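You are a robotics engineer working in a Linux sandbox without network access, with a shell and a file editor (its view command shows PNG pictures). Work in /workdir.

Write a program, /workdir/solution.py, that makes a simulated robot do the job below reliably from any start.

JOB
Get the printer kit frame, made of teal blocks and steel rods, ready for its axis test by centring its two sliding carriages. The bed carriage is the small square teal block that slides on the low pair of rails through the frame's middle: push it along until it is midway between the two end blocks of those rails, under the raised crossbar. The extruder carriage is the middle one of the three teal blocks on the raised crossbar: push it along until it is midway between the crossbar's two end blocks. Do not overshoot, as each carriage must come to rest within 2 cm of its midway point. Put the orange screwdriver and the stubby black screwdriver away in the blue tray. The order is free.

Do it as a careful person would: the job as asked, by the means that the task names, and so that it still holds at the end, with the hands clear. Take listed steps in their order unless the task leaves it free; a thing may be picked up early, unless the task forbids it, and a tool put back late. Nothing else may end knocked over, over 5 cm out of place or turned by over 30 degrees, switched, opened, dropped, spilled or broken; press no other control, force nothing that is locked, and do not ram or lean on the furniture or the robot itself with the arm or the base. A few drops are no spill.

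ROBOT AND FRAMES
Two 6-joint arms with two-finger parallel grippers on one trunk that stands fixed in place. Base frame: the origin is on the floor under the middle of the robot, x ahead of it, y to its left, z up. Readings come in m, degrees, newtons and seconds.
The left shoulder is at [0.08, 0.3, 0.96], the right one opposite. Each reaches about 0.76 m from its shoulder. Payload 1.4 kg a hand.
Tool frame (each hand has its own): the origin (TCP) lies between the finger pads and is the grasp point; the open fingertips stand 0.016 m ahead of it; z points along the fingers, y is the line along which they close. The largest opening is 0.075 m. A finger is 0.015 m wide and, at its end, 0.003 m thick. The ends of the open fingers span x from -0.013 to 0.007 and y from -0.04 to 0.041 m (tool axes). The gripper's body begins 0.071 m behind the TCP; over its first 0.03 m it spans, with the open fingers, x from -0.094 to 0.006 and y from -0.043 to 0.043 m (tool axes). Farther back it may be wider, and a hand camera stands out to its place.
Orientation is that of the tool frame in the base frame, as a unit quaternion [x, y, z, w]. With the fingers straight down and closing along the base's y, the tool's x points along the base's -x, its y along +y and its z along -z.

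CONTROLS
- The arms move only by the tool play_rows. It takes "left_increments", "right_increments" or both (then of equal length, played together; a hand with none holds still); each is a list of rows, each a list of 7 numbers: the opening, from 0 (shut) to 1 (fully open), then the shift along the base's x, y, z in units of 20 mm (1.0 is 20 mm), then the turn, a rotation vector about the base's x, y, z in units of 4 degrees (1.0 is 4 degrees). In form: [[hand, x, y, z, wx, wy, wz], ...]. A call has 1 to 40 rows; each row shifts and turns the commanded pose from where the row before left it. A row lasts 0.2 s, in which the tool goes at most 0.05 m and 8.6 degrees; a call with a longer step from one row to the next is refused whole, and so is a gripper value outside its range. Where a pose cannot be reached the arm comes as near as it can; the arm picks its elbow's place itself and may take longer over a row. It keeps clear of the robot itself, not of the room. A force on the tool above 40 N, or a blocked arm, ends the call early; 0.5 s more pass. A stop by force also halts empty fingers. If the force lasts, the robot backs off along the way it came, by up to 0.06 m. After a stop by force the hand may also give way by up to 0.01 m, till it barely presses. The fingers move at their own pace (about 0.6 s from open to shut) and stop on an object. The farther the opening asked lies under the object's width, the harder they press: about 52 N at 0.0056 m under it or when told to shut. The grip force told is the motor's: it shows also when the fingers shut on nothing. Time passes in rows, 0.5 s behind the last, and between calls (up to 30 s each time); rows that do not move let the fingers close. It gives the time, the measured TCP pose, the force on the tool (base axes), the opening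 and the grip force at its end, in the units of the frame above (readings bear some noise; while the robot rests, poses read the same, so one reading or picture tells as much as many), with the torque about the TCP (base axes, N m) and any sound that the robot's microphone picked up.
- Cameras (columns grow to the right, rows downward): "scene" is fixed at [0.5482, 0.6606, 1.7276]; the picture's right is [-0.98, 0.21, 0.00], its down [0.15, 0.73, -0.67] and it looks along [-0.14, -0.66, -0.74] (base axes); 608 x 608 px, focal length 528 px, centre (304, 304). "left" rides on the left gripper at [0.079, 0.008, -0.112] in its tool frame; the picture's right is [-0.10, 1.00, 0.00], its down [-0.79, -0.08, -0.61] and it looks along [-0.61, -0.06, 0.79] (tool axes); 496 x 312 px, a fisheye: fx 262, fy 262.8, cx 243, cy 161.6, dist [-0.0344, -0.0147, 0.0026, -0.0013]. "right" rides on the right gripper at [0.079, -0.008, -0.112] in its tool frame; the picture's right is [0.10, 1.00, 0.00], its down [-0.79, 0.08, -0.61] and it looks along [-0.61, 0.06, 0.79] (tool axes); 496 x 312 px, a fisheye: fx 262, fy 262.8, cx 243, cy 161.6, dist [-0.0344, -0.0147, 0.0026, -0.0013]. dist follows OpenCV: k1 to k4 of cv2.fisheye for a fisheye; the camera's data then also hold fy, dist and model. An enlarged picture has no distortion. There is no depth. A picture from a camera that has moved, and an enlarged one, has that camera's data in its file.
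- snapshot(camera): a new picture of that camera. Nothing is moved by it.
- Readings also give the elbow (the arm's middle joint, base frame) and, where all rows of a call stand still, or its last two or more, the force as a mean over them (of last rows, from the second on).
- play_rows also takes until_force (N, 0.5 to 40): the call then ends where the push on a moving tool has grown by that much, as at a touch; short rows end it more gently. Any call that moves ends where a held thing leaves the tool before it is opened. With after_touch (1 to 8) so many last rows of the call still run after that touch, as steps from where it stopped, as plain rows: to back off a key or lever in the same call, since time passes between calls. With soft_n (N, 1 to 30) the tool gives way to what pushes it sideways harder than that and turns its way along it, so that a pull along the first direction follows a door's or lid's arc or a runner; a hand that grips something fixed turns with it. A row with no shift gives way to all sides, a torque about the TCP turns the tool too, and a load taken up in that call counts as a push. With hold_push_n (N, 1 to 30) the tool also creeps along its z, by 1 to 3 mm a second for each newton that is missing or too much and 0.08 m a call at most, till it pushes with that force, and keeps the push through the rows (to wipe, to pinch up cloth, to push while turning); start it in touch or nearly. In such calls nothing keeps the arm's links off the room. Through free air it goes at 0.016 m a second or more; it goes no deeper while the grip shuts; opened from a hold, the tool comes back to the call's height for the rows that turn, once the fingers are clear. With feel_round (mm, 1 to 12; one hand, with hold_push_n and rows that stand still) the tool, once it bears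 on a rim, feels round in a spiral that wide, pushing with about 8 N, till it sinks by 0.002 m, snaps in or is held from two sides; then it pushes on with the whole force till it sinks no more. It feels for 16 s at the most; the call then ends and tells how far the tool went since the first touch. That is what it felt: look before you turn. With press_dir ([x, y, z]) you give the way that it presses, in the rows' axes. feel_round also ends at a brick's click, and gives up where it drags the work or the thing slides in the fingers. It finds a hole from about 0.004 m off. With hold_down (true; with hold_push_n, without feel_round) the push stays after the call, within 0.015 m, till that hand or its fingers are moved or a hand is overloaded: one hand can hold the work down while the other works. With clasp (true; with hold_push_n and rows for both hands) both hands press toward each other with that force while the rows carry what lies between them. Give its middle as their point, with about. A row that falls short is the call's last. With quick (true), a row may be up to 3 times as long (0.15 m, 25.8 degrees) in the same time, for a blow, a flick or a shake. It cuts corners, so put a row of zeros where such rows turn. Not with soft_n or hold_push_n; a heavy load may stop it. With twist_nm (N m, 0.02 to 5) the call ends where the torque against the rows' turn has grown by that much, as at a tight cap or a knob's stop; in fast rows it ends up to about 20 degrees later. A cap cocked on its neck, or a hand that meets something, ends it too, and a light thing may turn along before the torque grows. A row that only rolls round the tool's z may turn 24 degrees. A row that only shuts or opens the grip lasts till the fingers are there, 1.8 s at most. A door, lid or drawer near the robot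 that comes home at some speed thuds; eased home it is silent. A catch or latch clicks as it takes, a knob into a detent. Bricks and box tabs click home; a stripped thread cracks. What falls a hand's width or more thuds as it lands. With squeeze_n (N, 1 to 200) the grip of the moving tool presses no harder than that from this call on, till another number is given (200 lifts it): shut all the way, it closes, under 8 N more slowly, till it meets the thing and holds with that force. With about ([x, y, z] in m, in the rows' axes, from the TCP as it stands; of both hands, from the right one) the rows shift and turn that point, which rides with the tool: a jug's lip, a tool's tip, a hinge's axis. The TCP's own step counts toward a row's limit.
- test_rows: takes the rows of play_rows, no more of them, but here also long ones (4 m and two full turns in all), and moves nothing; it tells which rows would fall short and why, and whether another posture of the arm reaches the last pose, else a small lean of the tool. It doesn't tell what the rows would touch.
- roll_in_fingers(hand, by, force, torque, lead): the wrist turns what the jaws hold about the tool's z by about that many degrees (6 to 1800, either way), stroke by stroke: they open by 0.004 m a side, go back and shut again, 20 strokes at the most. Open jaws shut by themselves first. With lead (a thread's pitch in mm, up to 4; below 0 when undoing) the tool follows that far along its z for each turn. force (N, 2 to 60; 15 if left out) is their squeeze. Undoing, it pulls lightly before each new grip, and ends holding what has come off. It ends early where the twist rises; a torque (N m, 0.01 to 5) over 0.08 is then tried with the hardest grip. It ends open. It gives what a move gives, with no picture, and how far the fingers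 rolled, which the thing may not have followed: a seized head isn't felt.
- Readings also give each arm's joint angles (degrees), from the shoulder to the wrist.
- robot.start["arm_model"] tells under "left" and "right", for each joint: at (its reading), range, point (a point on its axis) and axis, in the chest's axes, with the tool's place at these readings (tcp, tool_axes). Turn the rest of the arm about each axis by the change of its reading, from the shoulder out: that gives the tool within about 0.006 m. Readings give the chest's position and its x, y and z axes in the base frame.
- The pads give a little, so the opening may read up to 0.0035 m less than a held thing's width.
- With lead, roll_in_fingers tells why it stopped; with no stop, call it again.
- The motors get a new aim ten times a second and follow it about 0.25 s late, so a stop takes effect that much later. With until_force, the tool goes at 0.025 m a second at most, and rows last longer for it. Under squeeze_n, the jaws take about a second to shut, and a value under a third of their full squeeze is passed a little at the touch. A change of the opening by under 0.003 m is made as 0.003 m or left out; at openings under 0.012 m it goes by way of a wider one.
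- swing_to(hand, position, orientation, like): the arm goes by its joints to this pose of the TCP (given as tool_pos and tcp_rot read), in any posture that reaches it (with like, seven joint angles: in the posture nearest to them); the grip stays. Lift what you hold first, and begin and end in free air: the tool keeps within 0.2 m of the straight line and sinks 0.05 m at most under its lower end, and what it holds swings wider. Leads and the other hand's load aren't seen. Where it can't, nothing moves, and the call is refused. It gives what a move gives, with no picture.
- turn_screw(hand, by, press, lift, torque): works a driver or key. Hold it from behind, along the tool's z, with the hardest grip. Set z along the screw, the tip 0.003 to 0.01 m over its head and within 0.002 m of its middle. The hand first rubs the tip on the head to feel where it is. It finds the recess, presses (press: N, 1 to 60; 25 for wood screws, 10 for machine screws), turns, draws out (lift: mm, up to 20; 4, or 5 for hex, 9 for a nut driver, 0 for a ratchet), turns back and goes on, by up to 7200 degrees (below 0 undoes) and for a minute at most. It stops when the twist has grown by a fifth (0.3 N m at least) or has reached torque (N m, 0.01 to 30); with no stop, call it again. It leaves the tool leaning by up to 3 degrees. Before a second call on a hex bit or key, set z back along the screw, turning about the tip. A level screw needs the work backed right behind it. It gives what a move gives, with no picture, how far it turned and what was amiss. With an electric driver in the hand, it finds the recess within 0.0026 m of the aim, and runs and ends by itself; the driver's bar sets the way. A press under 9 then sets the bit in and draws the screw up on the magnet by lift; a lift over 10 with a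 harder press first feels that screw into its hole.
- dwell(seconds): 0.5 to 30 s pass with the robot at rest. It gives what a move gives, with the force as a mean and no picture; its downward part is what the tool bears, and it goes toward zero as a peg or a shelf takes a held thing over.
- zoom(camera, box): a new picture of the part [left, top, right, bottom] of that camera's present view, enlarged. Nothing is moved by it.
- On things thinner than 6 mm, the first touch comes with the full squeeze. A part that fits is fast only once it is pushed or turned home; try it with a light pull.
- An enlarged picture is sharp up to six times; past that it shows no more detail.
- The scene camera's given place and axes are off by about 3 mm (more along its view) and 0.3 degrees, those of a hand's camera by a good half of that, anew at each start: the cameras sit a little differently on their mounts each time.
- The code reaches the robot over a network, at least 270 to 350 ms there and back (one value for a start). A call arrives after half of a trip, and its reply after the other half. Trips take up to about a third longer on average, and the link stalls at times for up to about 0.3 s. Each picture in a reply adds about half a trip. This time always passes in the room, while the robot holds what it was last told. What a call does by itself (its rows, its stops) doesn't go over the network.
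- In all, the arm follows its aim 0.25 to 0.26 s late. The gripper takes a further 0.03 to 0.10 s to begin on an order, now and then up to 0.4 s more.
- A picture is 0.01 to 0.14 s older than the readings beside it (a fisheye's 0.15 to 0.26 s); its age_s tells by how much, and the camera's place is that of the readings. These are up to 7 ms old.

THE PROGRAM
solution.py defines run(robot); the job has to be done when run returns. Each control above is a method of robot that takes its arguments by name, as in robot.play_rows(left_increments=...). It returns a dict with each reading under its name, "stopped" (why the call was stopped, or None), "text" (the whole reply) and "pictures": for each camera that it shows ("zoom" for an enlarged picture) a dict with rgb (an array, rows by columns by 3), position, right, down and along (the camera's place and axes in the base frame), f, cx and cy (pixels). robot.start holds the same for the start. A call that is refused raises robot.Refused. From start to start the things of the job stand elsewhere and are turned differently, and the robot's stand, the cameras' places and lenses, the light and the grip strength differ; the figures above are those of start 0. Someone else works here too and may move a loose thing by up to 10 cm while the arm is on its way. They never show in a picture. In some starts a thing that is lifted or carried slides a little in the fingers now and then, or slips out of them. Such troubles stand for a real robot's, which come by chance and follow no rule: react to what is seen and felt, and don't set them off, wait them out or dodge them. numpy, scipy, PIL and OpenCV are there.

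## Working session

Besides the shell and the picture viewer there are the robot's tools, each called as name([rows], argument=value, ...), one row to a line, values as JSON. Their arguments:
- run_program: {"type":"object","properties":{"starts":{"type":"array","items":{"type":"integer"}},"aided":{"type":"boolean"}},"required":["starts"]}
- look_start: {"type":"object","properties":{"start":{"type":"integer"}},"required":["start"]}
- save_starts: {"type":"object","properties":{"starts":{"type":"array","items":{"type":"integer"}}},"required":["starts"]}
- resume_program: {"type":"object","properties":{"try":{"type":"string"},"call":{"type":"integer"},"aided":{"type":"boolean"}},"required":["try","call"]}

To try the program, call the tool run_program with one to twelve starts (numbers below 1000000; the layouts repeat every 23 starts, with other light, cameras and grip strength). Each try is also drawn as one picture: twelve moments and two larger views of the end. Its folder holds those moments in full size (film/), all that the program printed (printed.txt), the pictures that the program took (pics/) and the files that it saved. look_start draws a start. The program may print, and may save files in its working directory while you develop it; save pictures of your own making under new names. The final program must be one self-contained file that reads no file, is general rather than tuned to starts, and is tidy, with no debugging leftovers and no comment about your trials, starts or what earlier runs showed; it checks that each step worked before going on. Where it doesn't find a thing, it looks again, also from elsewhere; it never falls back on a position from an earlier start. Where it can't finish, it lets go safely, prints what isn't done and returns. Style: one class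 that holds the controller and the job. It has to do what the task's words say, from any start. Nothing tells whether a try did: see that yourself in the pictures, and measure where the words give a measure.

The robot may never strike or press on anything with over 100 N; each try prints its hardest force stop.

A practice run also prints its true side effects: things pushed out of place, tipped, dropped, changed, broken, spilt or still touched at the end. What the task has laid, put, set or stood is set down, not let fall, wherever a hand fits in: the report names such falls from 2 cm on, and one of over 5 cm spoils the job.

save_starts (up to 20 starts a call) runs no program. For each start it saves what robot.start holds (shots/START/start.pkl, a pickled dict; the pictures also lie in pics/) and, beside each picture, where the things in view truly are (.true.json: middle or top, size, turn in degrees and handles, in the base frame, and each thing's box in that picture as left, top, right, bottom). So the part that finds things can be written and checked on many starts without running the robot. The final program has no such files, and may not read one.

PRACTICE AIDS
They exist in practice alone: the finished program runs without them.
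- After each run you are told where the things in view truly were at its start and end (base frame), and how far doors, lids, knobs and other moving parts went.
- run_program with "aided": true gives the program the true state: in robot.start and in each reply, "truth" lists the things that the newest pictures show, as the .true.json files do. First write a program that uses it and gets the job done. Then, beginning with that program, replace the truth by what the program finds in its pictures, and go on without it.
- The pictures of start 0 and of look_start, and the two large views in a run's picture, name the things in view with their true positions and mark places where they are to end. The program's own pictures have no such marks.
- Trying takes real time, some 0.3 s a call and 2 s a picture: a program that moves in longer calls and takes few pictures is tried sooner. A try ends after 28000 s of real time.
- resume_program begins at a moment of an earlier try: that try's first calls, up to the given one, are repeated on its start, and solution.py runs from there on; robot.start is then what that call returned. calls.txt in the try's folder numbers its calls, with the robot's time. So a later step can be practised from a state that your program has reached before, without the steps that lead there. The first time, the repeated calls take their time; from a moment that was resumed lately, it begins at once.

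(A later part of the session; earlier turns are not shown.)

```bash
cd /workdir && cat src/20_arm.py src/30_motion.py
```

```text
    # ---------------------------------------------------------------- the arms' shape and reach

    def arm_geometry(self, side):
        """Link lengths and joint limits of one arm, with both arms' angles counted the same way."""
        model = self.robot.start["arm_model"][side]
        base, shoulder, _, elbow, wrist, tilt, roll = np.array(model["point"])
        axes = np.array(model["tool_axes"]).T
        centre = roll + axes[:, 2] * ((tilt - roll) @ axes[:, 2])
        sense = np.sign(model["axis"][0][2])
        signs, zero = np.array([sense, 1, 1, 1, sense, sense]), np.array([0, 0, 0, 0, 90.0, 0])
        limits = np.delete(model["range"], 2, axis=0) - zero[:, None]
        forearm = wrist - elbow
        return dict(
            base=np.array([base[0], base[1], shoulder[2]]) + self.robot.start["chest position"],
            lead=np.linalg.norm((shoulder - base)[:2]), upper=np.linalg.norm(elbow - shoulder),
            fore=np.linalg.norm(forearm), link=np.linalg.norm(centre - wrist),
            crank=np.radians(model["at"][1] + model["at"][3]) - np.arctan2(np.hypot(*forearm[:2]), forearm[2]),
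            tcp=axes.T @ (model["tcp"] - centre), signs=signs, zero=zero,
            limits=np.sort(np.radians(limits * signs[:, None]), axis=1))

    def joints(self, side):
        arm = self.arms[side]
        return np.radians((np.delete(self.state[side + "_joint angles"], 2) - arm["zero"]) * arm["signs"])

    def skeleton(self, side, q, bias):
        """Shoulder, elbow, wrist and wrist centre, the wrist's axes and the tool's pose for rows of joints."""
        arm, q = self.arms[side], q + bias[..., :6]
        x_axis, y_axis = np.eye(3)[:2]
        heading = self.turn(UP, q[:, 0])
        out = heading[:, :, 0]

        def link(length, pitch):
            return length * (np.sin(pitch)[:, None] * out + np.cos(pitch)[:, None] * UP)

        pitch = q[:, 1:4].sum(1)
        shoulder = arm["base"] + bias[..., 6:] + arm["lead"] * out
        elbow = shoulder + link(arm["upper"], q[:, 1])
        wrist = elbow + link(arm["fore"], q[:, 1] + q[:, 2] - arm["crank"])
        centre = wrist + link(arm["link"], pitch)
        wrist_axes = heading @ self.turn(y_axis, pitch)
        axes = wrist_axes @ self.turn(x_axis, q[:, 4]) @ self.turn(UP, q[:, 5])
        return dict(shoulder=shoulder, elbow=elbow, wrist=wrist, centre=centre, wrist_axes=wrist_axes,
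                    fore_axes=heading @ self.turn(y_axis, q[:, 1] + q[:, 2]),
                    tcp=centre + axes @ arm["tcp"], axes=axes)

    def bias_effect(self, side):
        """How the tool's turn and place change with each part of an arm's bias."""
        part = self.skeleton(side, self.joints(side), self.bias[side] + 1e-4 * np.eye(10, 9, -1))
        turns = Rotation.from_matrix(part["axes"][1:] @ part["axes"][0].T).as_rotvec()
        return np.c_[turns, part["tcp"][1:] - part["tcp"][0]].T / 1e-4

    def reach(self, side, tcp, axes):
        """Joints for true tool poses, and how far each set keeps from limits and full stretch (below 0: too far)."""
        arm, bias = self.arms[side], self.bias[side]
        tcp, axes = np.reshape(tcp, (-1, 3)), np.reshape(axes, (-1, 3, 3))
        centre = tcp - axes @ arm["tcp"] - arm["base"] - bias[6:]
        heading = np.arctan2(centre[:, 1], centre[:, 0])
        local = self.turn(UP, -heading) @ axes
        pitch = np.arctan2(local[:, 0, 2], local[:, 2, 2]) % (2 * np.pi)
        tilt = -np.arcsin(np.clip(local[:, 1, 2], -1, 1))
        roll = np.arctan2(local[:, 1, 0], local[:, 1, 1])
        radius = np.hypot(centre[:, 0], centre[:, 1])
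        out = radius - arm["lead"] - arm["link"] * np.sin(pitch)
        up = centre[:, 2] - arm["link"] * np.cos(pitch)
        cosine = (out ** 2 + up ** 2 - arm["upper"] ** 2 - arm["fore"] ** 2) / (2 * arm["upper"] * arm["fore"])
        bend = np.arccos(np.clip(cosine, -1, 1))
        lift = np.arctan2(out, up) - np.arctan2(arm["fore"] * np.sin(bend), arm["upper"] + arm["fore"] * np.cos(bend))
        q = np.stack([heading, lift, bend + arm["crank"], pitch - lift - bend - arm["crank"], tilt, roll], 1) - bias[:6]
        slack = np.minimum(q - arm["limits"][:, 0], arm["limits"][:, 1] - q).min(1)
        return q, np.minimum.reduce([slack, bend - 0.25, 4 * (radius - 0.08), 1.3 - np.abs(q[:, 4])])

    @staticmethod
    def hand_balls(grip):
        """Balls (x, y, z, radius) that cover the hand in the tool's axes, the fingers' lower halves first."""
        half = STROKE * grip
        low = [(-0.007, 0.0015, 0.011, 0.005), (0.002, 0.0015, 0.011, 0.005), (-0.013, 0.003, -0.002, 0.007),
               (0.0, 0.003, -0.002, 0.007), (-0.020, 0.005, -0.018, 0.009), (-0.002, 0.005, -0.018, 0.009)]
        high = [(-0.030, 0.007, -0.036, 0.011), (-0.004, 0.008, -0.036, 0.011), (-0.055, 0.009, -0.055, 0.013),
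                (-0.030, 0.011, -0.058, 0.014), (-0.006, 0.011, -0.058, 0.014), (-0.084, 0.008, -0.068, 0.012)]
        balls = [(x, sign * (half + y), z, r) for x, y, z, r in low + high for sign in (-1, 1)]
        balls += [(x, y, -0.086, 0.018) for x in (-0.078, -0.055, -0.032, -0.010) for y in (-0.028, 0.0, 0.028)]
        balls += [(-0.044, 0.0, z, 0.031) for z in (-0.115, -0.14, -0.165, -0.19)]
        balls += [(x, 0.0, -0.135 + 0.1 * x, 0.012) for x in (0.0, 0.02, 0.04, 0.06)]
        return np.array(balls + [(-0.085, 0.0, -0.108, 0.016), (0.089, 0.0, -0.123, 0.022)])

    def arm_balls(self, side, q, grip):
        """Middles and radii of balls that cover what a hand holds, the hand and the arm, and where the arm's begin."""
        part = self.skeleton(side, q, self.bias[side])
        hand = self.hand_balls(grip)
        if self.hold and self.hold["side"] == side:
            hand = np.vstack([self.hold["balls"], hand])
        middles = [part["tcp"][:, None] + hand[:, :3] @ part["axes"].transpose(0, 2, 1)]
        back = part["fore_axes"][:, :, 0]
        links = [(part["centre"] - 0.072 * part["wrist_axes"][:, :, 0], 0.038),
                 ((part["centre"] + part["wrist"]) / 2 - 0.04 * part["wrist_axes"][:, :, 0], 0.03),
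                 (part["wrist"], 0.042)]
        knee = part["elbow"] - 0.06 * back + 0.04 * part["fore_axes"][:, :, 2]
        links += [(part["wrist"] + t * (knee - part["wrist"]), 0.036) for t in np.linspace(0.17, 1, 6)]
        links += [(part["elbow"] + t * (part["shoulder"] - part["elbow"]), 0.042) for t in np.linspace(0, 1.2, 7)]
        middles.append(np.stack([middle for middle, _ in links], 1))
        return np.concatenate(middles, 1), np.r_[hand[:, 3], [radius for _, radius in links]], len(hand)

    # ---------------------------------------------------------------- keeping clear

    def beyond_work(self, points):
        """How far points lie outside the stretch of table between the arms' bases and the frame."""
        gaps = []
        for arm in self.arms.values():
            way, offsets = self.frame[:2] - arm["base"][:2], points[..., :2] - arm["base"][:2]
            gaps.append(np.linalg.norm(offsets - np.clip(offsets @ way / (way @ way), 0, 1)[..., None] * way, axis=-1))
        return np.minimum(*gaps) - WORK

    def guarded_gap(self, side, q):
        """How far a hand is from where the robot, going by its readings, would halt it near its own body."""
        part = self.skeleton(side, q, np.zeros(9))
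        balls = part["tcp"][:, None] + GUARDED[:, :3] @ part["axes"].transpose(0, 2, 1)
        feet = [np.linalg.norm((balls - arm["base"])[..., :2], axis=2) - PEDESTAL for arm in self.arms.values()]
        return (np.minimum.reduce([self.box_distance(balls, STAND), *feet]) - GUARDED[:, 3]).min(1) - self.guard

    def gaps(self, side, q, grip=None, boxes=None, skip=0, down=False):
        """For each row of joints, the least gap of each kind between the arm and what is known.

        The first skip balls of the hand may touch the work.  With down, the fingers may reach the table.
        """
        grip = self.grip[side] if grip is None else grip
        boxes = self.frame_boxes() if boxes is None else boxes
        q = np.reshape(q, (-1, 6))
        balls, radii, hand = self.arm_balls(side, q, grip)
        floors = np.full(len(radii), CLUTTER)
        if down:
            floors[:hand] = TABLE + 0.015
            floors[:hand - len(self.hand_balls(grip)) + FINGER_BALLS] = 0.0
        work = self.box_distance(balls, boxes) - radii
        clutter = np.minimum(balls[..., 2] - floors, np.maximum(balls[..., 2] - TALL, -self.beyond_work(balls))) - radii
        stand = self.box_distance(balls[:, :-UPPER_ARM_BALLS], STAND) - radii[:-UPPER_ARM_BALLS]
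        other = self.other(side)
        others, other_radii, _ = self.arm_balls(other, self.joints(other)[None], self.grip[other])
        across = [np.linalg.norm(balls - middle, axis=2) - radii - radius - 0.02
                  for middle, radius in zip(others[0], other_radii) if radius > 0.015]
        own = [np.linalg.norm(balls[:, :hand] - balls[:, index, None], axis=2) - radii[:hand] - radii[index] + 0.01
               for index in range(-UPPER_ARM_BALLS + 1, 0)]
        kinds = [work[:, skip:hand], work[:, hand:], clutter[:, skip:], stand, np.hstack(across), np.hstack(own)]
        return np.stack([kind.min(1) for kind in kinds] + [self.guarded_gap(side, q)], 1)

    def clearance(self, side, q, grip=None, **options):
        """For each row of joints, the least gap of all."""
        return self.gaps(side, q, grip, **options).min(1)

    @staticmethod
    def other(side):
        return SIDES[1 - SIDES.index(side)]

    @staticmethod
    def between(start, end, step=0.035):
        """Rows of joints from just after start to end."""
        count = int(np.linalg.norm((end - start) * JOINT_WEIGHTS) / step) + 1
        return start + np.linspace(0, 1, count + 1)[1:, None] * (end - start)

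    def route(self, side, goal, margin, give):
        """Joint waypoints to goal that keep a margin; None if there are none.

        Near its two ends, each kind of gap need only be as wide as it is there, less give.
        """
        ends = np.array([self.joints(side), goal])
        room = self.gaps(side, ends) - give

        def roomy(rows):
            away = np.linalg.norm((rows[:, None] - ends) * JOINT_WEIGHTS, axis=2)
            need = np.minimum((room + 0.04 * np.maximum(away[..., None] - 0.05, 0)).min(1), margin)
            return (self.gaps(side, rows) >= need).all(1)

        path = list(ends) if roomy(self.between(*ends)).all() else self.search_route(side, ends, roomy)
        if path is None:
            return None
        for _ in range(60 * (len(path) > 2)):
            first, last = np.sort(self.random.choice(len(path) - 1, 2, replace=False))
            cut = [path[i] + self.random.random() * (path[i + 1] - path[i]) for i in (first, last)]
            if roomy(self.between(*cut)).all():
                path = path[:first + 1] + cut + path[last + 1:]
        return path

    def search_route(self, side, ends, roomy):
        """Grow a tree of roomy moves from each end until they meet, the hand staying near and above both ends."""
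        tcps = self.skeleton(side, ends, self.bias[side])["tcp"]
        limits = self.arms[side]["limits"]
        low, high = limits[:, 0] + 0.1, limits[:, 1] - 0.1
        low[[0, 1]], high[0] = (ends[:, 0].min() - 0.3, -1.0), ends[:, 0].max() + 0.3
        samples = self.random.uniform(low, high, (20000, 6))
        part = self.skeleton(side, samples, self.bias[side])
        near = ((part["tcp"] > tcps.min(0) - [0.2, 0.15, 0.0]) & (part["tcp"] < tcps.max(0) + [0.1, 0.15, 0.3])).all(1)
        near &= self.reach(side, part["tcp"], part["axes"])[1] > 0.05
        trees = [[[ends[0]]], [[ends[1]]]]

        def grow(tree, target, steps):
            """Lengthen the tree's nearest branch toward target; that branch, and whether it has got there."""
            gaps = np.linalg.norm((np.array([branch[-1] for branch in tree]) - target) * JOINT_WEIGHTS, axis=1)
            branch = tree[gaps.argmin()]
            rows = self.between(branch[-1], target)
            free = np.logical_and.accumulate(roomy(rows[:steps])).sum()
            if free < min(3, len(rows)):
                return None, False
            tree.append(branch + [rows[free - 1 if free == len(rows) else free - 2]])
            return tree[-1], free == len(rows)

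        for count, sample in enumerate(samples[near][:1500]):
            branch, _ = grow(trees[count % 2], sample, 12)
            if branch:
                across, met = grow(trees[1 - count % 2], branch[-1], None)
                if met:
                    path = branch + across[-2::-1]
                    return path[::-1] if count % 2 else path
        return None

    # ---------------------------------------------------------------- moving

    def read_pose(self, side):
        return (np.array(self.state[side + "_tool_pos"]),
                Rotation.from_quat(self.state[side + "_tcp_rot"]).as_matrix())

    def pose(self, side):
        """Where the tool truly is, as far as the looks so far tell."""
        tcp, axes = self.read_pose(side)
        part = self.skeleton(side, self.joints(side), np.outer([0, 1], self.bias[side]))
        return tcp + part["tcp"][1] - part["tcp"][0], axes @ part["axes"][0].T @ part["axes"][1]

    def play(self, side, rows, **options):
        """Play rows on one arm; returns why they ended early, or None."""
        for first in range(0, len(rows), 40):
            chunk = np.asarray(rows[first:first + 40], float).tolist()
            try:
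                self.state.update(self.robot.play_rows(**{side + "_increments": chunk}, **options))
            except self.robot.Refused as refusal:
                return f"refused: {refusal}"
            if self.state["stopped"]:
                return self.state["stopped"]
        return None

    def follow(self, side, tcps, axes, speed, **options):
        """Take the tool through poses as they are read, gathering and losing speed gently."""
        tcp, now = self.read_pose(side)
        tcps, turns = np.vstack([tcp, tcps]), Rotation.from_matrix(np.concatenate([[now], axes]))
        angles = (turns[1:] * turns[:-1].inv()).magnitude()
        lengths = np.maximum(np.linalg.norm(np.diff(tcps, axis=0), axis=1), 0.25 * angles) + 1e-9
        marks = np.r_[0, np.cumsum(lengths)]
        count = int(marks[-1] / (0.2 * speed)) + 2
        pace = np.minimum(np.minimum(np.arange(count), np.arange(count)[::-1]) + 1, 2)
        stops = np.minimum(np.r_[0, np.cumsum(pace)] / pace.sum(), 1) * marks[-1]
        points = np.stack([np.interp(stops, marks, tcps[:, i]) for i in range(3)], 1)
        turned = Slerp(marks, turns)(stops)
        rows = np.c_[np.full(count, self.grip[side]), np.diff(points, axis=0) / 0.02,
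                     (turned[1:] * turned[:-1].inv()).as_rotvec(degrees=True) / 4]
        return self.play(side, rows, **options)

    def glide(self, side, tcp, axes=None, speed=0.08, **options):
        """A straight move to a true pose; without axes the tool keeps its turn."""
        (read_tcp, read_axes), (true_tcp, true_axes) = self.read_pose(side), self.pose(side)
        axes = read_axes if axes is None else axes @ true_axes.T @ read_axes
        return self.follow(side, [tcp - true_tcp + read_tcp], [axes], speed, **options)

    def settle(self, side, tcp, axes, rounds=3):
        """Glide to a true pose and take up what the soft joints leave over."""
        for _ in range(rounds):
            stopped = self.glide(side, tcp, axes)
            if stopped:
                raise Unfinished(f"the {side} hand was stopped ({stopped})")
            if np.linalg.norm(self.pose(side)[0] - tcp) < 0.002:
                return

    def sweep(self, side, path):
        """Take an arm through rows of joints."""
        part = self.skeleton(side, path, np.zeros(9))
        self.bias_doubt[side] = self.bias_doubt[side] + BIAS_DRIFT
        stopped = self.follow(side, part["tcp"], part["axes"], 0.14)
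        if stopped:
            raise Unfinished(f"the {side} arm was stopped on its way ({stopped})")

    def travel(self, side, goal):
        """Go to a set of joints by a way that keeps clear of everything known."""
        for margin, give in ((0.035, 0.002), (0.022, 0.002), (0.015, 0.003), (0.011, 0.006)):
            path = self.route(side, goal, margin, give)
            if path is not None:
                self.sweep(side, np.vstack([self.between(*leg) for leg in zip(path, path[1:])]))
                return
        raise Unfinished(f"the {side} arm has no clear way")

    def park(self, *sides):
        """Swing arms out beside the stand, clear of the work and the scene camera's view; whether all got there."""
        parked = True
        for side in sides:
            goal = PARKED * [np.sign(self.arms[side]["base"][1]), 1, 1, 1, 1, 1]
            try:
                if np.abs(self.joints(side) - goal).max() > 0.2:
                    self.travel(side, goal)
            except Unfinished:
                parked = False
        return parked

    def set_grip(self, side, grip):
        self.grip[side] = grip
        self.play(side, [[grip, 0, 0, 0, 0, 0, 0]] * 2)
```

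```bash
cd /workdir && cat src/40_vision.py src/50_things.py
```

```text
    # ---------------------------------------------------------------- cameras

    def camera(self, picture):
        """A picture's colours with its camera's place and lens."""
        return dict(self.colours(picture["rgb"]), rgb=picture["rgb"], eye=np.array(picture["position"], float),
                    axes=np.array([picture[name] for name in ("right", "down", "along")], float).T,
                    focal=np.array([picture["f"], picture.get("fy", picture["f"])]),
                    middle=np.array([picture["cx"], picture["cy"]]),
                    dist=picture["dist"] if picture.get("model") == "fisheye" else None)

    def view(self, name, picture):
        """A picture of the named camera, taken from where that truly is, and where the arms were.

        effect gives the camera's turn and shift for each error that it may still have; doubt is their covariance.
        """
        view = dict(self.camera(picture), name=name, effect=np.eye(6), arms=(np.zeros((0, 3)), []))
        if name == "scene":
            view = self.nudged(dict(view, pivot=view["eye"], doubt=SCENE_DOUBT), self.scene_error)
        else:
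            (tcp, axes), (true_tcp, true_axes) = self.read_pose(name), self.pose(name)
            error = np.r_[Rotation.from_matrix(true_axes @ axes.T).as_rotvec(), true_tcp - tcp]
            view = dict(self.nudged(dict(view, pivot=tcp), error), effect=self.bias_effect(name), doubt=self.bias_doubt[name])
        middles, radii = [], []
        for side in SIDES:
            balls, sizes, _ = self.arm_balls(side, self.joints(side)[None], self.state[side + "_opening"] / 2 / STROKE)
            keep = np.linalg.norm(balls[0] - view["eye"], axis=1) > 0.05
            middles.append(balls[0, keep])
            radii.append(sizes[keep] + (0.002 if side == name else 0.008))
        return dict(view, arms=(np.vstack(middles), np.concatenate(radii)))

    def snapshot(self, name):
        return self.view(name, self.robot.snapshot(camera=name)["pictures"][name])

    @staticmethod
    def project(view, points):
        """Pixel positions of points; those behind the camera land far outside the picture."""
        local = (points - view["eye"]) @ view["axes"]
        flat = local[..., :2] / np.maximum(local[..., 2:], 1e-4)
        if view["dist"] is not None:
            radius = np.maximum(np.linalg.norm(flat, axis=-1, keepdims=True), 1e-9)
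            angle = np.arctan(radius)
            bent = angle * np.polyval(np.r_[view["dist"][::-1], 1.0], angle ** 2)
            flat = flat * np.where(angle < 1.25, bent / radius, 1e3)
        return view["middle"] + view["focal"] * flat

    @staticmethod
    def sample(image, pixels, outside=np.nan):
        """A one-channel image's values at pixel positions."""
        return ndimage.map_coordinates(image, [pixels[..., 1] - 0.5, pixels[..., 0] - 0.5], order=1, cval=outside)

    def top_view(self, view, image, height, corner, shape, cell):
        """The image as it falls on a level plane: a grid from corner on, rows along x (nan where unseen)."""
        x, y = np.meshgrid(*[corner[i] + cell * np.arange(shape[i]) for i in (0, 1)], indexing="ij")
        return self.sample(image, self.project(view, np.stack([x, y, np.full(x.shape, height)], -1)))

    @staticmethod
    def nudged(view, error):
        """The view with its camera turned about its pivot and shifted as an error would have it."""
        change = view["effect"] @ error
        rotation = Rotation.from_rotvec(change[:3]).as_matrix()

        def moved(points):
            return view["pivot"] + (points - view["pivot"]) @ rotation.T + change[3:]

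        arms = view["arms"] if view["name"] == "scene" else (moved(view["arms"][0]), view["arms"][1])
        return dict(view, axes=rotation @ view["axes"], eye=moved(view["eye"]), pivot=moved(view["pivot"]), arms=arms)

    @staticmethod
    def colours(rgb):
        """How surely each pixel is teal, blue or orange (0 to 1) against the picture's own greys, and how black."""
        level = np.log(cv2.GaussianBlur(rgb.astype(np.float32), (0, 0), 0.7) + 12)
        cool, deep = level[..., 1] - level[..., 0], level[..., 2] - level[..., 1]
        grey = (np.abs(cool + 0.02) < 0.12) & (np.abs(deep + 0.08) < 0.2) & (np.abs(level[..., 1] - 4.75) < 0.55)
        if grey.any():
            cool, deep = cool - np.median(cool[grey]), deep - np.median(deep[grey])

        def ramp(values, low, high):
            return np.clip((values - low) / (high - low), 0, 1)

        teal = ramp(cool, 0.06, 0.22) * ramp(deep - 0.4 * cool, 0.2, 0.12) * ramp(deep, -0.15, -0.05)
        blue = ramp(cool, 0.08, 0.22) * ramp(deep - 0.3 * cool, 0.1, 0.2)
        orange = ramp(deep, -0.2, -0.45) * ramp(cool, -0.02, -0.1) * ramp(deep - 0.9 * cool, 0.0, -0.15)
        glowing = ramp(deep, -0.25, -0.5) * ramp(level[..., 0], 4.6, 5.1)
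        return dict(teal=teal, blue=blue, orange=orange, dark=-level.max(-1) - 0.7 * (teal + blue) - 1.2 * glowing)

    # ---------------------------------------------------------------- fitting outlines

    def box_outline(self, boxes, eye):
        """Points on the outlines of rounded boxes: each one's box, its place in that box and the outward normal."""
        owners, places, normals = [], [], []
        for index, box in enumerate(boxes):
            seen_from, core = self.spin(eye - box[:3], -box[6]), box[3:6] - ROUNDING
            for along, first, second in itertools.product(range(3), (-1, 1), (-1, 1)):
                across = [(along + 1) % 3, (along + 2) % 3]
                corner = core[across] * (first, second)
                sight = seen_from[across] - corner
                outward = self.unit(np.array([-sight[1], sight[0]]))
                outward *= 1 if outward[0] * first > 0 else -1
                if outward[1] * second < 0:
                    continue
                for step in np.linspace(-1, 1, int(core[along] / 0.004) + 1):
                    place, normal = np.zeros(3), np.zeros(3)
                    place[along] = step * (core[along] - 0.004)
                    place[across], normal[across] = corner + ROUNDING * outward, outward
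                    owners.append(index)
                    places.append(place)
                    normals.append(normal)
        return np.array(owners), np.array(places), np.array(normals)

    def on_boxes(self, boxes, owners, places):
        return boxes[owners, :3] + self.spin(places, boxes[owners, 6])

    def find_edges(self, image, pixels, outward, reach):
        """Where the image falls from 1 to 0 along each outward line (pixels per metre), and whether it does."""
        blur = max(0.002, 1.5 / np.median(np.linalg.norm(outward, axis=1)))
        steps = np.arange(-int(4 * reach / blur) - 4, int(4 * reach / blur) + 5) * blur / 4
        profile = self.sample(image, pixels[:, None] + outward[:, None] * steps[:, None])
        fall = np.nan_to_num(ndimage.correlate1d(profile, np.r_[np.ones(4), 0, -np.ones(4)] / 4, axis=1))[:, 4:-4]
        steps = steps[4:-4]
        best = (np.minimum(fall, 0.6) + 0.5 * fall - 0.5 * (steps / reach) ** 2).argmax(1)
        found = (fall[np.arange(len(best)), best] > 0.45) & (best > 0) & (best < len(steps) - 1)
        return pixels + outward * steps[best, None], found

    def fit_outline(self, image, outline, doubt, reaches, unknowns):
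        """Fit unknowns, which are 0 but for the given covariance, so that an outline meets the edges of the image.

        outline(unknowns) picks the points in sight and returns a function that gives their pixels
        for any unknowns, pushed outward by a given length.  The result holds the unknowns, their
        remaining covariance, the number of points that met an edge and the number that should have.
        """
        normal = prior = np.linalg.inv(doubt)
        for reach in reaches:
            draw = outline(unknowns)
            pixels = draw(unknowns, 0.0)
            if len(pixels) < 8:
                return unknowns, doubt, 0, len(pixels)
            outward = (draw(unknowns, 0.001) - pixels) * 1000
            edges, found = self.find_edges(image, pixels, outward, reach)
            across = outward / (outward ** 2).sum(1, keepdims=True)
            slopes = np.stack([((draw(unknowns + step, 0.0) - pixels) * across).sum(1) / 1e-4
                               for step in np.eye(len(doubt)) * 1e-4], 1)
            gaps, change = ((edges - pixels) * across).sum(1), np.zeros(len(doubt))
            noise = max(0.0015, reach / 4)
            for _ in range(6):
                weights = found / (1 + ((gaps - slopes @ change) / noise) ** 2) ** 2 / (2 * noise) ** 2
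                normal = slopes.T @ (slopes * weights[:, None]) + prior
                change = np.linalg.solve(normal, slopes.T @ (weights * gaps) - prior @ unknowns)
            unknowns = unknowns + change
        return unknowns, np.linalg.inv(normal), (found & (np.abs(gaps - slopes @ change) < 0.002)).sum(), len(pixels)

    def in_sight(self, view, points, boxes):
        """Which points lie in the picture with neither one of the boxes nor an arm in front of them."""
        pixels = self.project(view, points)
        seen = ((pixels > 4) & (pixels < np.array(view["rgb"].shape[1::-1]) - 4)).all(1)
        seen &= self.ray_entry(view["eye"], points, boxes).min(1) > 0.98
        sight = points - view["eye"]
        for middle, radius in zip(*view["arms"]):
            part = np.clip(sight @ (middle - view["eye"]) / (sight ** 2).sum(1), 0, 1)
            seen &= np.linalg.norm(view["eye"] + part[:, None] * sight - middle, axis=1) > radius
        return seen

    def fit_boxes(self, view, colour, arrange, drawn, spread, reaches, error=0.0):
        """Fit a change, with the given spreads, of boxes of one colour to a view, along with the camera's error.

        arrange(change) gives all boxes: the first drawn ones have the colour, the others only hide things.
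        """
        count = len(spread)

        def outline(unknowns):
            moved, boxes = self.nudged(view, unknowns[count:]), arrange(unknowns[:count])
            owners, places, normals = self.box_outline(boxes[:drawn], moved["eye"])
            points = self.on_boxes(boxes, owners, places + 0.003 * normals)
            keep = self.in_sight(moved, points, boxes)
            keep &= np.isinf(self.ray_entry(moved["eye"], points, boxes[:drawn])).all(1)

            def draw(trial, push):
                on_edges = self.on_boxes(arrange(trial[:count]), owners[keep], (places + push * normals)[keep])
                return self.project(self.nudged(view, trial[count:]), on_edges)
            return draw

        doubt = linalg.block_diag(np.diag(spread) ** 2, view["doubt"])
        start = np.r_[np.zeros(count), error + np.zeros(len(view["doubt"]))]
        unknowns, doubt, met, due = self.fit_outline(view[colour], outline, doubt, reaches, start)
        return dict(change=unknowns[:count], spread=np.sqrt(np.diag(doubt))[:count], error=unknowns[count:],
                    doubt=doubt[count:, count:], met=met, due=due, score=met - 0.3 * due, good=met >= max(20, 0.5 * due))

    def fit_frame(self, view, frame, slid, spread, reaches, error=0.0):
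        """Fit the teal blocks to a view.  The spreads are those of the frame's pose (3) and of the carriages (2)."""
        fit = self.fit_boxes(view, "teal", lambda change: self.frame_boxes(frame + change[:3], slid + change[3:]),
                             len(BLOCKS), spread, reaches, error)
        return dict(fit, frame=frame + fit["change"][:3], slid=slid + fit["change"][3:])

    # ---------------------------------------------------------------- finding the frame

    def frame_guesses(self, view):
        """Frame poses at which the fixed blocks fall on teal pixels, best first."""
        cell, corner, size, pad = 0.01, np.array([-0.2, -1.0]), (140, 200), 40
        teal = cv2.GaussianBlur(view["teal"], (0, 0), view["focal"][0] / 200)
        layers = [np.nan_to_num(self.top_view(view, teal - 0.25, block[2], corner - pad * cell,
                                              np.add(size, 2 * pad), cell)) for block in BLOCKS[2:]]
        angles = np.radians(np.arange(0, 360, 3))
        scores = np.zeros((len(angles),) + size)
        for score, angle in zip(scores, angles):
            for layer, (i, j, _) in zip(layers, np.round(self.spin(BLOCKS[2:, :3], angle) / cell).astype(int) + pad):
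                score += layer[i:i + size[0], j:j + size[1]]
        peaks = np.argwhere((scores == ndimage.maximum_filter(scores, 7, mode="wrap")) & (scores > 0.6 * scores.max()))
        peaks = sorted(peaks, key=lambda peak: -scores[tuple(peak)])[:5]
        return [np.r_[corner + cell * peak[1:], angles[peak[0]]] for peak in peaks]

    def carriage_guesses(self, view, frame):
        """For each carriage, the place on its rails where its outline best parts teal from other colours."""
        teal, guesses = view["teal"], np.zeros(2)
        for carriage in CARRIAGES.values():
            ways, scores = np.arange(-carriage["travel"], carriage["travel"], 0.004), []
            for way in ways:
                boxes = self.frame_boxes(frame, np.full(2, way))
                own = boxes[[carriage["index"]]]
                owners, places, normals = self.box_outline(own, view["eye"])
                inside, outside = (self.on_boxes(own, owners, places + push * normals) for push in (-0.005, 0.005))
                free = np.isinf(self.ray_entry(view["eye"], inside, boxes[2:len(BLOCKS)])).all(1)
                inside, outside = (self.sample(teal, self.project(view, points), 0) for points in (inside, outside))
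                scores.append(((inside - outside) * free).mean())
            guesses[carriage["index"]] = ways[np.argmax(scores)]
        return guesses

    def locate_frame(self, view):
        """Search a view for the frame: fit it from each guess, then from round the best; the best fit, or None."""
        def fit_from(guess):
            return self.fit_frame(view, guess, self.carriage_guesses(view, guess), [0.03, 0.03, 0.1, 0.02, 0.02],
                                  (0.045, 0.035, 0.025, 0.018, 0.012, 0.008, 0.005, 0.004))

        fits = [fit_from(guess) for guess in self.frame_guesses(view)]
        if not fits:
            return None
        best = max(fits, key=lambda fit: fit["score"])["frame"]
        fits += [fit_from(best + [x, y, 0]) for x, y in itertools.product((-0.02, 0, 0.02), repeat=2)]
        return max(fits, key=lambda fit: fit["score"])

    def rough_errors(self, view):
        """The two errors of a hand camera, bred from random ones, that best lay the blocks on the teal pixels."""
        boxes = self.frame_boxes()
        owners, places, normals = self.box_outline(boxes[:len(BLOCKS)], view["eye"])
        inside, outside = (self.on_boxes(boxes, owners, places + push * normals) for push in (-0.008, 0.008))
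        seen = np.flatnonzero(self.in_sight(view, outside, boxes))[::2]
        root = np.linalg.cholesky(view["doubt"])
        best = np.zeros((1, len(root)))
        for brood, size in ((2500, 1.2), (25, 0.5), (25, 0.3), (25, 0.2)):
            draws = np.vstack([best, best.repeat(brood, 0) + size * self.random.normal(size=(brood * len(best), len(root)))])
            changes = draws @ (view["effect"] @ root).T
            rotations = Rotation.from_rotvec(changes[:, :3]).as_matrix()
            within, beyond = (self.sample(view["teal"], self.project(
                view, view["pivot"] + (points[seen] - view["pivot"] - changes[:, None, 3:]) @ rotations), 0)
                for points in (inside, outside))
            best = draws[np.argsort((beyond - within).sum(1) + 0.003 * len(seen) * (draws ** 2).sum(1))[:30]]
        return best[:2] @ root.T

    def register(self, view, slid, play):
        """Fit a view's camera and the carriages to the frame, with a wide search where a near one is not enough."""
        spread, reaches = [1e-5, 1e-5, 1e-5, play, play], (0.02, 0.014, 0.01, 0.006, 0.004, 0.003)
        fit = self.fit_frame(view, self.frame, slid, spread, reaches)
        if view["name"] != "scene" and fit["met"] < 0.75 * fit["due"]:
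            wide = dict(view, doubt=view["doubt"] + BIAS_DOUBT + 4 * BIAS_DRIFT)
            for error in self.rough_errors(wide):
                rival = self.fit_frame(wide, self.frame, slid, spread, reaches[1:], error)
                fit = rival if rival["score"] > fit["score"] + 4 else fit
        return fit

    def take_over(self, view, fit):
        """Learn an arm's bias from a good fit to the view of its camera, and correct that view."""
        if fit["good"] and view["name"] != "scene":
            self.bias[view["name"]] = self.bias[view["name"]] + fit["error"]
            self.bias_doubt[view["name"]] = fit["doubt"] + BIAS_DRIFT
            view.update(self.nudged(view, fit["error"]), doubt=fit["doubt"])

    def sight_frame(self, side):
        """Look through a hand's camera and learn from the frame where that hand truly is."""
        view = self.snapshot(side)
        fit = self.register(view, self.slid, 0.004)
        self.take_over(view, fit)
        return dict(view, shows_frame=fit["good"])

    def gauge(self, view, carriage):
        """Measure a carriage's way from its midway point; returns whether the view shows it well enough."""
        index = carriage["index"]
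        fit = self.register(view, self.slid, 0.012)
        guess = self.carriage_guesses(self.nudged(view, fit["error"] * fit["good"]), self.frame)[index]
        if abs(guess - fit["slid"][index]) > 0.006:
            rival = self.register(view, np.where(np.arange(2) == index, guess, self.slid), 0.012)
            fit = rival if rival["score"] > fit["score"] + 2 else fit
        if not fit["good"] or fit["spread"][3 + index] > 0.004:
            return False
        self.take_over(view, fit)
        self.slid[index] = fit["slid"][index]
        return True

    def zoom(self, points, margin=0.03):
        """An enlarged scene picture of the place where the points are; None if it lies out of view."""
        whole = self.camera(self.robot.start["pictures"]["scene"])
        size = min(whole["rgb"].shape[:2])
        pixels = self.project(whole, np.reshape(points, (-1, 3))).clip(0, size)
        low, high = pixels.min(0), pixels.max(0)
        border = margin * whole["focal"][0] / np.linalg.norm(np.reshape(points, (-1, 3)).mean(0) - whole["eye"])
        width = int(np.clip((high - low).max() + 2 * border, size / 5, size))
        left, top = np.clip((low + high - width) / 2, 0, size - width).astype(int).tolist()
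        reply = self.robot.zoom(camera="scene", box=[left, top, left + width, top + width])
        return self.view("scene", reply["pictures"]["zoom"])

    # ---------------------------------------------------------------- finding the screwdrivers and the tray

    def plan_view(self, view, images, height, spot, reach, cell):
        """The images on a level square round spot as seen from above, nan where hidden, and the square's corner."""
        count = 4 * int(reach / cell / 2)
        corner = spot[:2] - cell * count / 2
        coarse = corner + cell * (4 * np.indices((count // 4,) * 2).reshape(2, -1).T + 1.5)
        boxes = self.frame_boxes() + np.r_[0, 0, 0, np.full(3, 0.002), 0]
        seen = self.in_sight(view, np.c_[coarse, np.full(len(coarse), height)], boxes)
        seen = seen.reshape(count // 4, -1).repeat(4, 0).repeat(4, 1)
        maps = [self.top_view(view, image, height, corner, seen.shape, cell) for image in images]
        return [np.where(seen, one, np.nan) for one in maps], corner

    def tool_maps(self, view, tool, height, spot, reach):
        """Maps round spot of a screwdriver's colour, of its slope and of how all edges lie, and their corner.

        Directions are complex numbers; that of an edge is squared, so that it is the same whichever side is darker.
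        """
        red, green, blue = np.moveaxis(np.log(view["rgb"].astype(np.float32) + 12), -1, 0)
        (colour, *channels), corner = self.plan_view(
            view, [view[tool["colour"]], green, 1.5 * (red - green), 1.5 * (blue - green)], height, spot, reach, CELL)

        def blurred(values, width):
            return ndimage.gaussian_filter(values, width, radius=2)

        def slope(values):
            along_x, along_y = np.gradient(values, CELL)
            return along_x + 1j * along_y

        squares = np.array([slope(blurred(values, width)) ** 2 for values, width in zip(channels, (0.6, 1.0, 1.0))])
        edges = blurred(squares.sum(0), 0.9) * (blurred(np.abs(squares).sum(0), 0.9) + FAINT ** 2) ** -1
        return colour, slope(colour) * np.hypot(np.abs(slope(colour)), FAINT) ** -1, edges, corner

    def tool_probes(self, tool, slant):
        """Points round a handle's outline, their normals, and points along and beside the shaft, from the grip point.

        All are complex numbers on the level of the screwdriver's axis.  slant is the sideways run of the line
        of sight for each unit of its drop, in the screwdriver's own axes.
        """
        along = np.arange(0, tool["handle"], 0.001)
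        round_it = np.linspace(0, 2 * np.pi, 24, endpoint=False)
        disc = np.sin(round_it) * slant + np.cos(round_it) * 1j
        discs = (np.interp(along, *tool["profile"].T)[:, None] * disc + along[:, None] - tool["hold"]).ravel()
        hull = cv2.convexHull(np.c_[discs.real, discs.imag].astype(np.float32) / CELL)[:, 0] @ [CELL, CELL * 1j]
        hull = np.roll(hull, -hull.real.argmin())
        hull = np.r_[hull, hull[0]]
        marks = np.r_[0, np.cumsum(np.abs(np.diff(hull)))]
        rim = np.interp((np.arange(RIM_PROBES) / RIM_PROBES - 1 / 12) % 1 * marks[-1], marks, hull)
        normals = 1j * (np.roll(rim, 1) - np.roll(rim, -1))
        first, last = tool["profile"][-2:, 0] - tool["hold"]
        shaft = np.linspace(min(max(rim.real.max(), first) + 0.002, last - 0.004), last - 0.002, 10)
        beside = np.linspace(rim.real.max() + 0.002, last + 0.01, 8)[:, None] + [-0.01j, -0.006j, 0.006j, 0.01j]
        return rim, normals / np.abs(normals), shaft + np.resize([0.0015j, -0.0015j], 10), beside.ravel()

    @staticmethod
    def known_mean(values, otherwise=0.0, weight=0.25):
        """The mean of the last axis, in which each unknown value counts, with a small weight, as otherwise."""
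        weights = np.where(np.isfinite(values), 1.0, weight)
        return (np.nan_to_num(values, nan=otherwise) * weights).sum(-1) / weights.sum(-1)

    def tool_fit(self, maps, tool, slant, poses):
        """How well a screwdriver fits the maps at each pose.

        Its handle has a closed outline and more of its colour than what is around, and its shaft has two edges.
        Unlike a bundle of cable, it has nothing else of that colour behind the butt or beside the shaft.
        A grazing view counts for less.
        """
        (colour, slope, edges, corner), (rim, normals, shaft, beside) = maps, self.tool_probes(tool, slant)
        heading = np.exp(1j * poses[:, 2:])

        def at(values, points):
            cells = ((poses[:, :2] - corner) @ [[1], [1j]] + heading * points) / CELL + 0.5 + 0.5j
            return values[tuple(part.astype(int).clip(0, len(values) - 1) for part in (cells.real, cells.imag))]

        core, handle, around = (self.known_mean(at(colour, points[::3]), weight=1e-6)
                                for points in (rim / 2, rim - 0.004 * normals, rim + 0.005 * normals))
        inward = -(at(slope, rim) * (normals * heading).conj()).real
        aligned = (at(edges, rim) * (normals * heading).conj() ** 2).real
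        sixths = np.sort(self.known_mean(aligned.reshape(len(poses), 6, -1), 0.45, 1.0))
        shape = (0.22 * self.known_mean(inward * np.abs(inward)) + 0.18 * self.known_mean(aligned)
                 + 0.2 * sixths[:, :2].mean(1) + 0.18 * np.isfinite(aligned).mean(1)
                 - 0.15 * self.known_mean((at(edges, shaft) * heading.conj() ** 2).real))
        behind = (rim + np.outer([0.005, 0.011, 0.017], normals))[:, :RIM_PROBES // 6:2].ravel()
        alike = [self.known_mean(np.clip(1 + (at(colour, points) - handle[:, None]) / 0.35, 0, 1), 0.2)
                 for points in (beside, behind)]
        clutter = 0.35 * self.known_mean(np.abs(at(edges, beside)), 0.3) + 0.33 * alike[0] + 0.4 * alike[1]
        return 0.2 + shape - clutter - 0.8 * np.clip(around - core + 0.1, 0, 0.5) - 0.14 * max(abs(slant) - 1, 0)

    def find_tool(self, view, tool, spot, reach):
        """The pose within reach of spot at which a screwdriver best fits the view, and how well (about 0 to 1)."""
        height = TABLE + self.radius(tool)
        maps = self.tool_maps(view, tool, height, spot, reach + 0.09)
        colour, corner = maps[0], maps[-1]

        def best_of(poses, near):
            slant = (near[:2] - view["eye"][:2]) @ [1, 1j] / (view["eye"][2] - height) * np.exp(-1j * near[2])
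            merits = self.tool_fit(maps, tool, slant, poses)
            return poses[merits.argmax()], merits.max()

        steps = np.arange(-reach, reach, 0.003)
        places = spot[:2] + np.array(list(itertools.product(steps, steps)))
        stands_out = np.nan_to_num(colour - ndimage.grey_opening(np.nan_to_num(colour, nan=-9), 45)) > 0.25
        possible = np.where(np.isnan(colour), *[ndimage.maximum_filter(stands_out, size) for size in (31, 11)])
        places = places[possible[tuple(((places - corner) / CELL).astype(int).T)]]
        farthest = max(1.7 * (view["eye"][2] - height), np.linalg.norm(spot[:2] - view["eye"][:2]) + 0.02)
        places = places[np.linalg.norm(places - view["eye"][:2], axis=1) < farthest]
        fits = []
        for tile in np.unique(places // 0.08, axis=0):
            near = places[(places // 0.08 == tile).all(1)]
            fits += [best_of(np.c_[near, np.full(len(near), angle)], np.r_[near.mean(0), angle])
                     for angle in np.radians(np.arange(0, 360, 10))]
        stencil = np.array(list(itertools.product(range(-2, 3), repeat=3))) * [0.001, 0.001, 0.04]
        for count, size in ((16, 1.2), (8, 0.8), (4, 0.4)):
            fits = [best_of(pose + size * stencil, pose) for pose, _ in sorted(fits, key=lambda fit: -fit[1])[:count]]
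        return max(fits, key=lambda fit: fit[1], default=(None, 0.0))

    @staticmethod
    def tray_box(pose):
        return np.r_[pose[:2], TABLE + TRAY[2], TRAY, pose[2]][None]

    def find_tray(self, view, spot, reach):
        """The tray's pose within reach of spot, how well its outline fits (0 to 1) and that fit."""
        cell, border = 0.004, 25
        (blue,), corner = self.plan_view(view, [view["blue"]], TABLE + TRAY[2], spot, reach + border * cell, cell)
        x, y = cell * (np.indices((2 * border + 1,) * 2) - border)
        guesses = []
        for angle in np.radians(np.arange(0, 180, 10)):
            beyond = (np.abs(self.spin(np.stack([x, y, x], -1), -angle)[..., :2]) - TRAY[:2] - 0.004).max(-1)
            shape = (beyond < 0) - 1.0 * (np.abs(beyond - 0.008) < 0.008)
            match = cv2.filter2D(np.nan_to_num(blue - 0.4), -1, shape)[border:-border, border:-border]
            place = corner + cell * (border + np.array(np.unravel_index(match.argmax(), match.shape)))
            guesses.append((match.max(), *place, angle))
        fits = []
        for quarter in (0, np.pi / 2):
            guess = np.array(max(guesses)[1:]) + [0, 0, quarter]
            fit = self.fit_boxes(
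                view, "blue", lambda change: np.vstack([self.tray_box(guess + change), self.frame_boxes()]),
                1, [0.03, 0.03, 0.3], (0.02, 0.014, 0.01, 0.006, 0.004, 0.003))
            fits.append((guess + fit["change"], fit["met"] / (0.75 * fit["due"] + 18), fit))
        return max(fits, key=lambda fit: fit[1])
```

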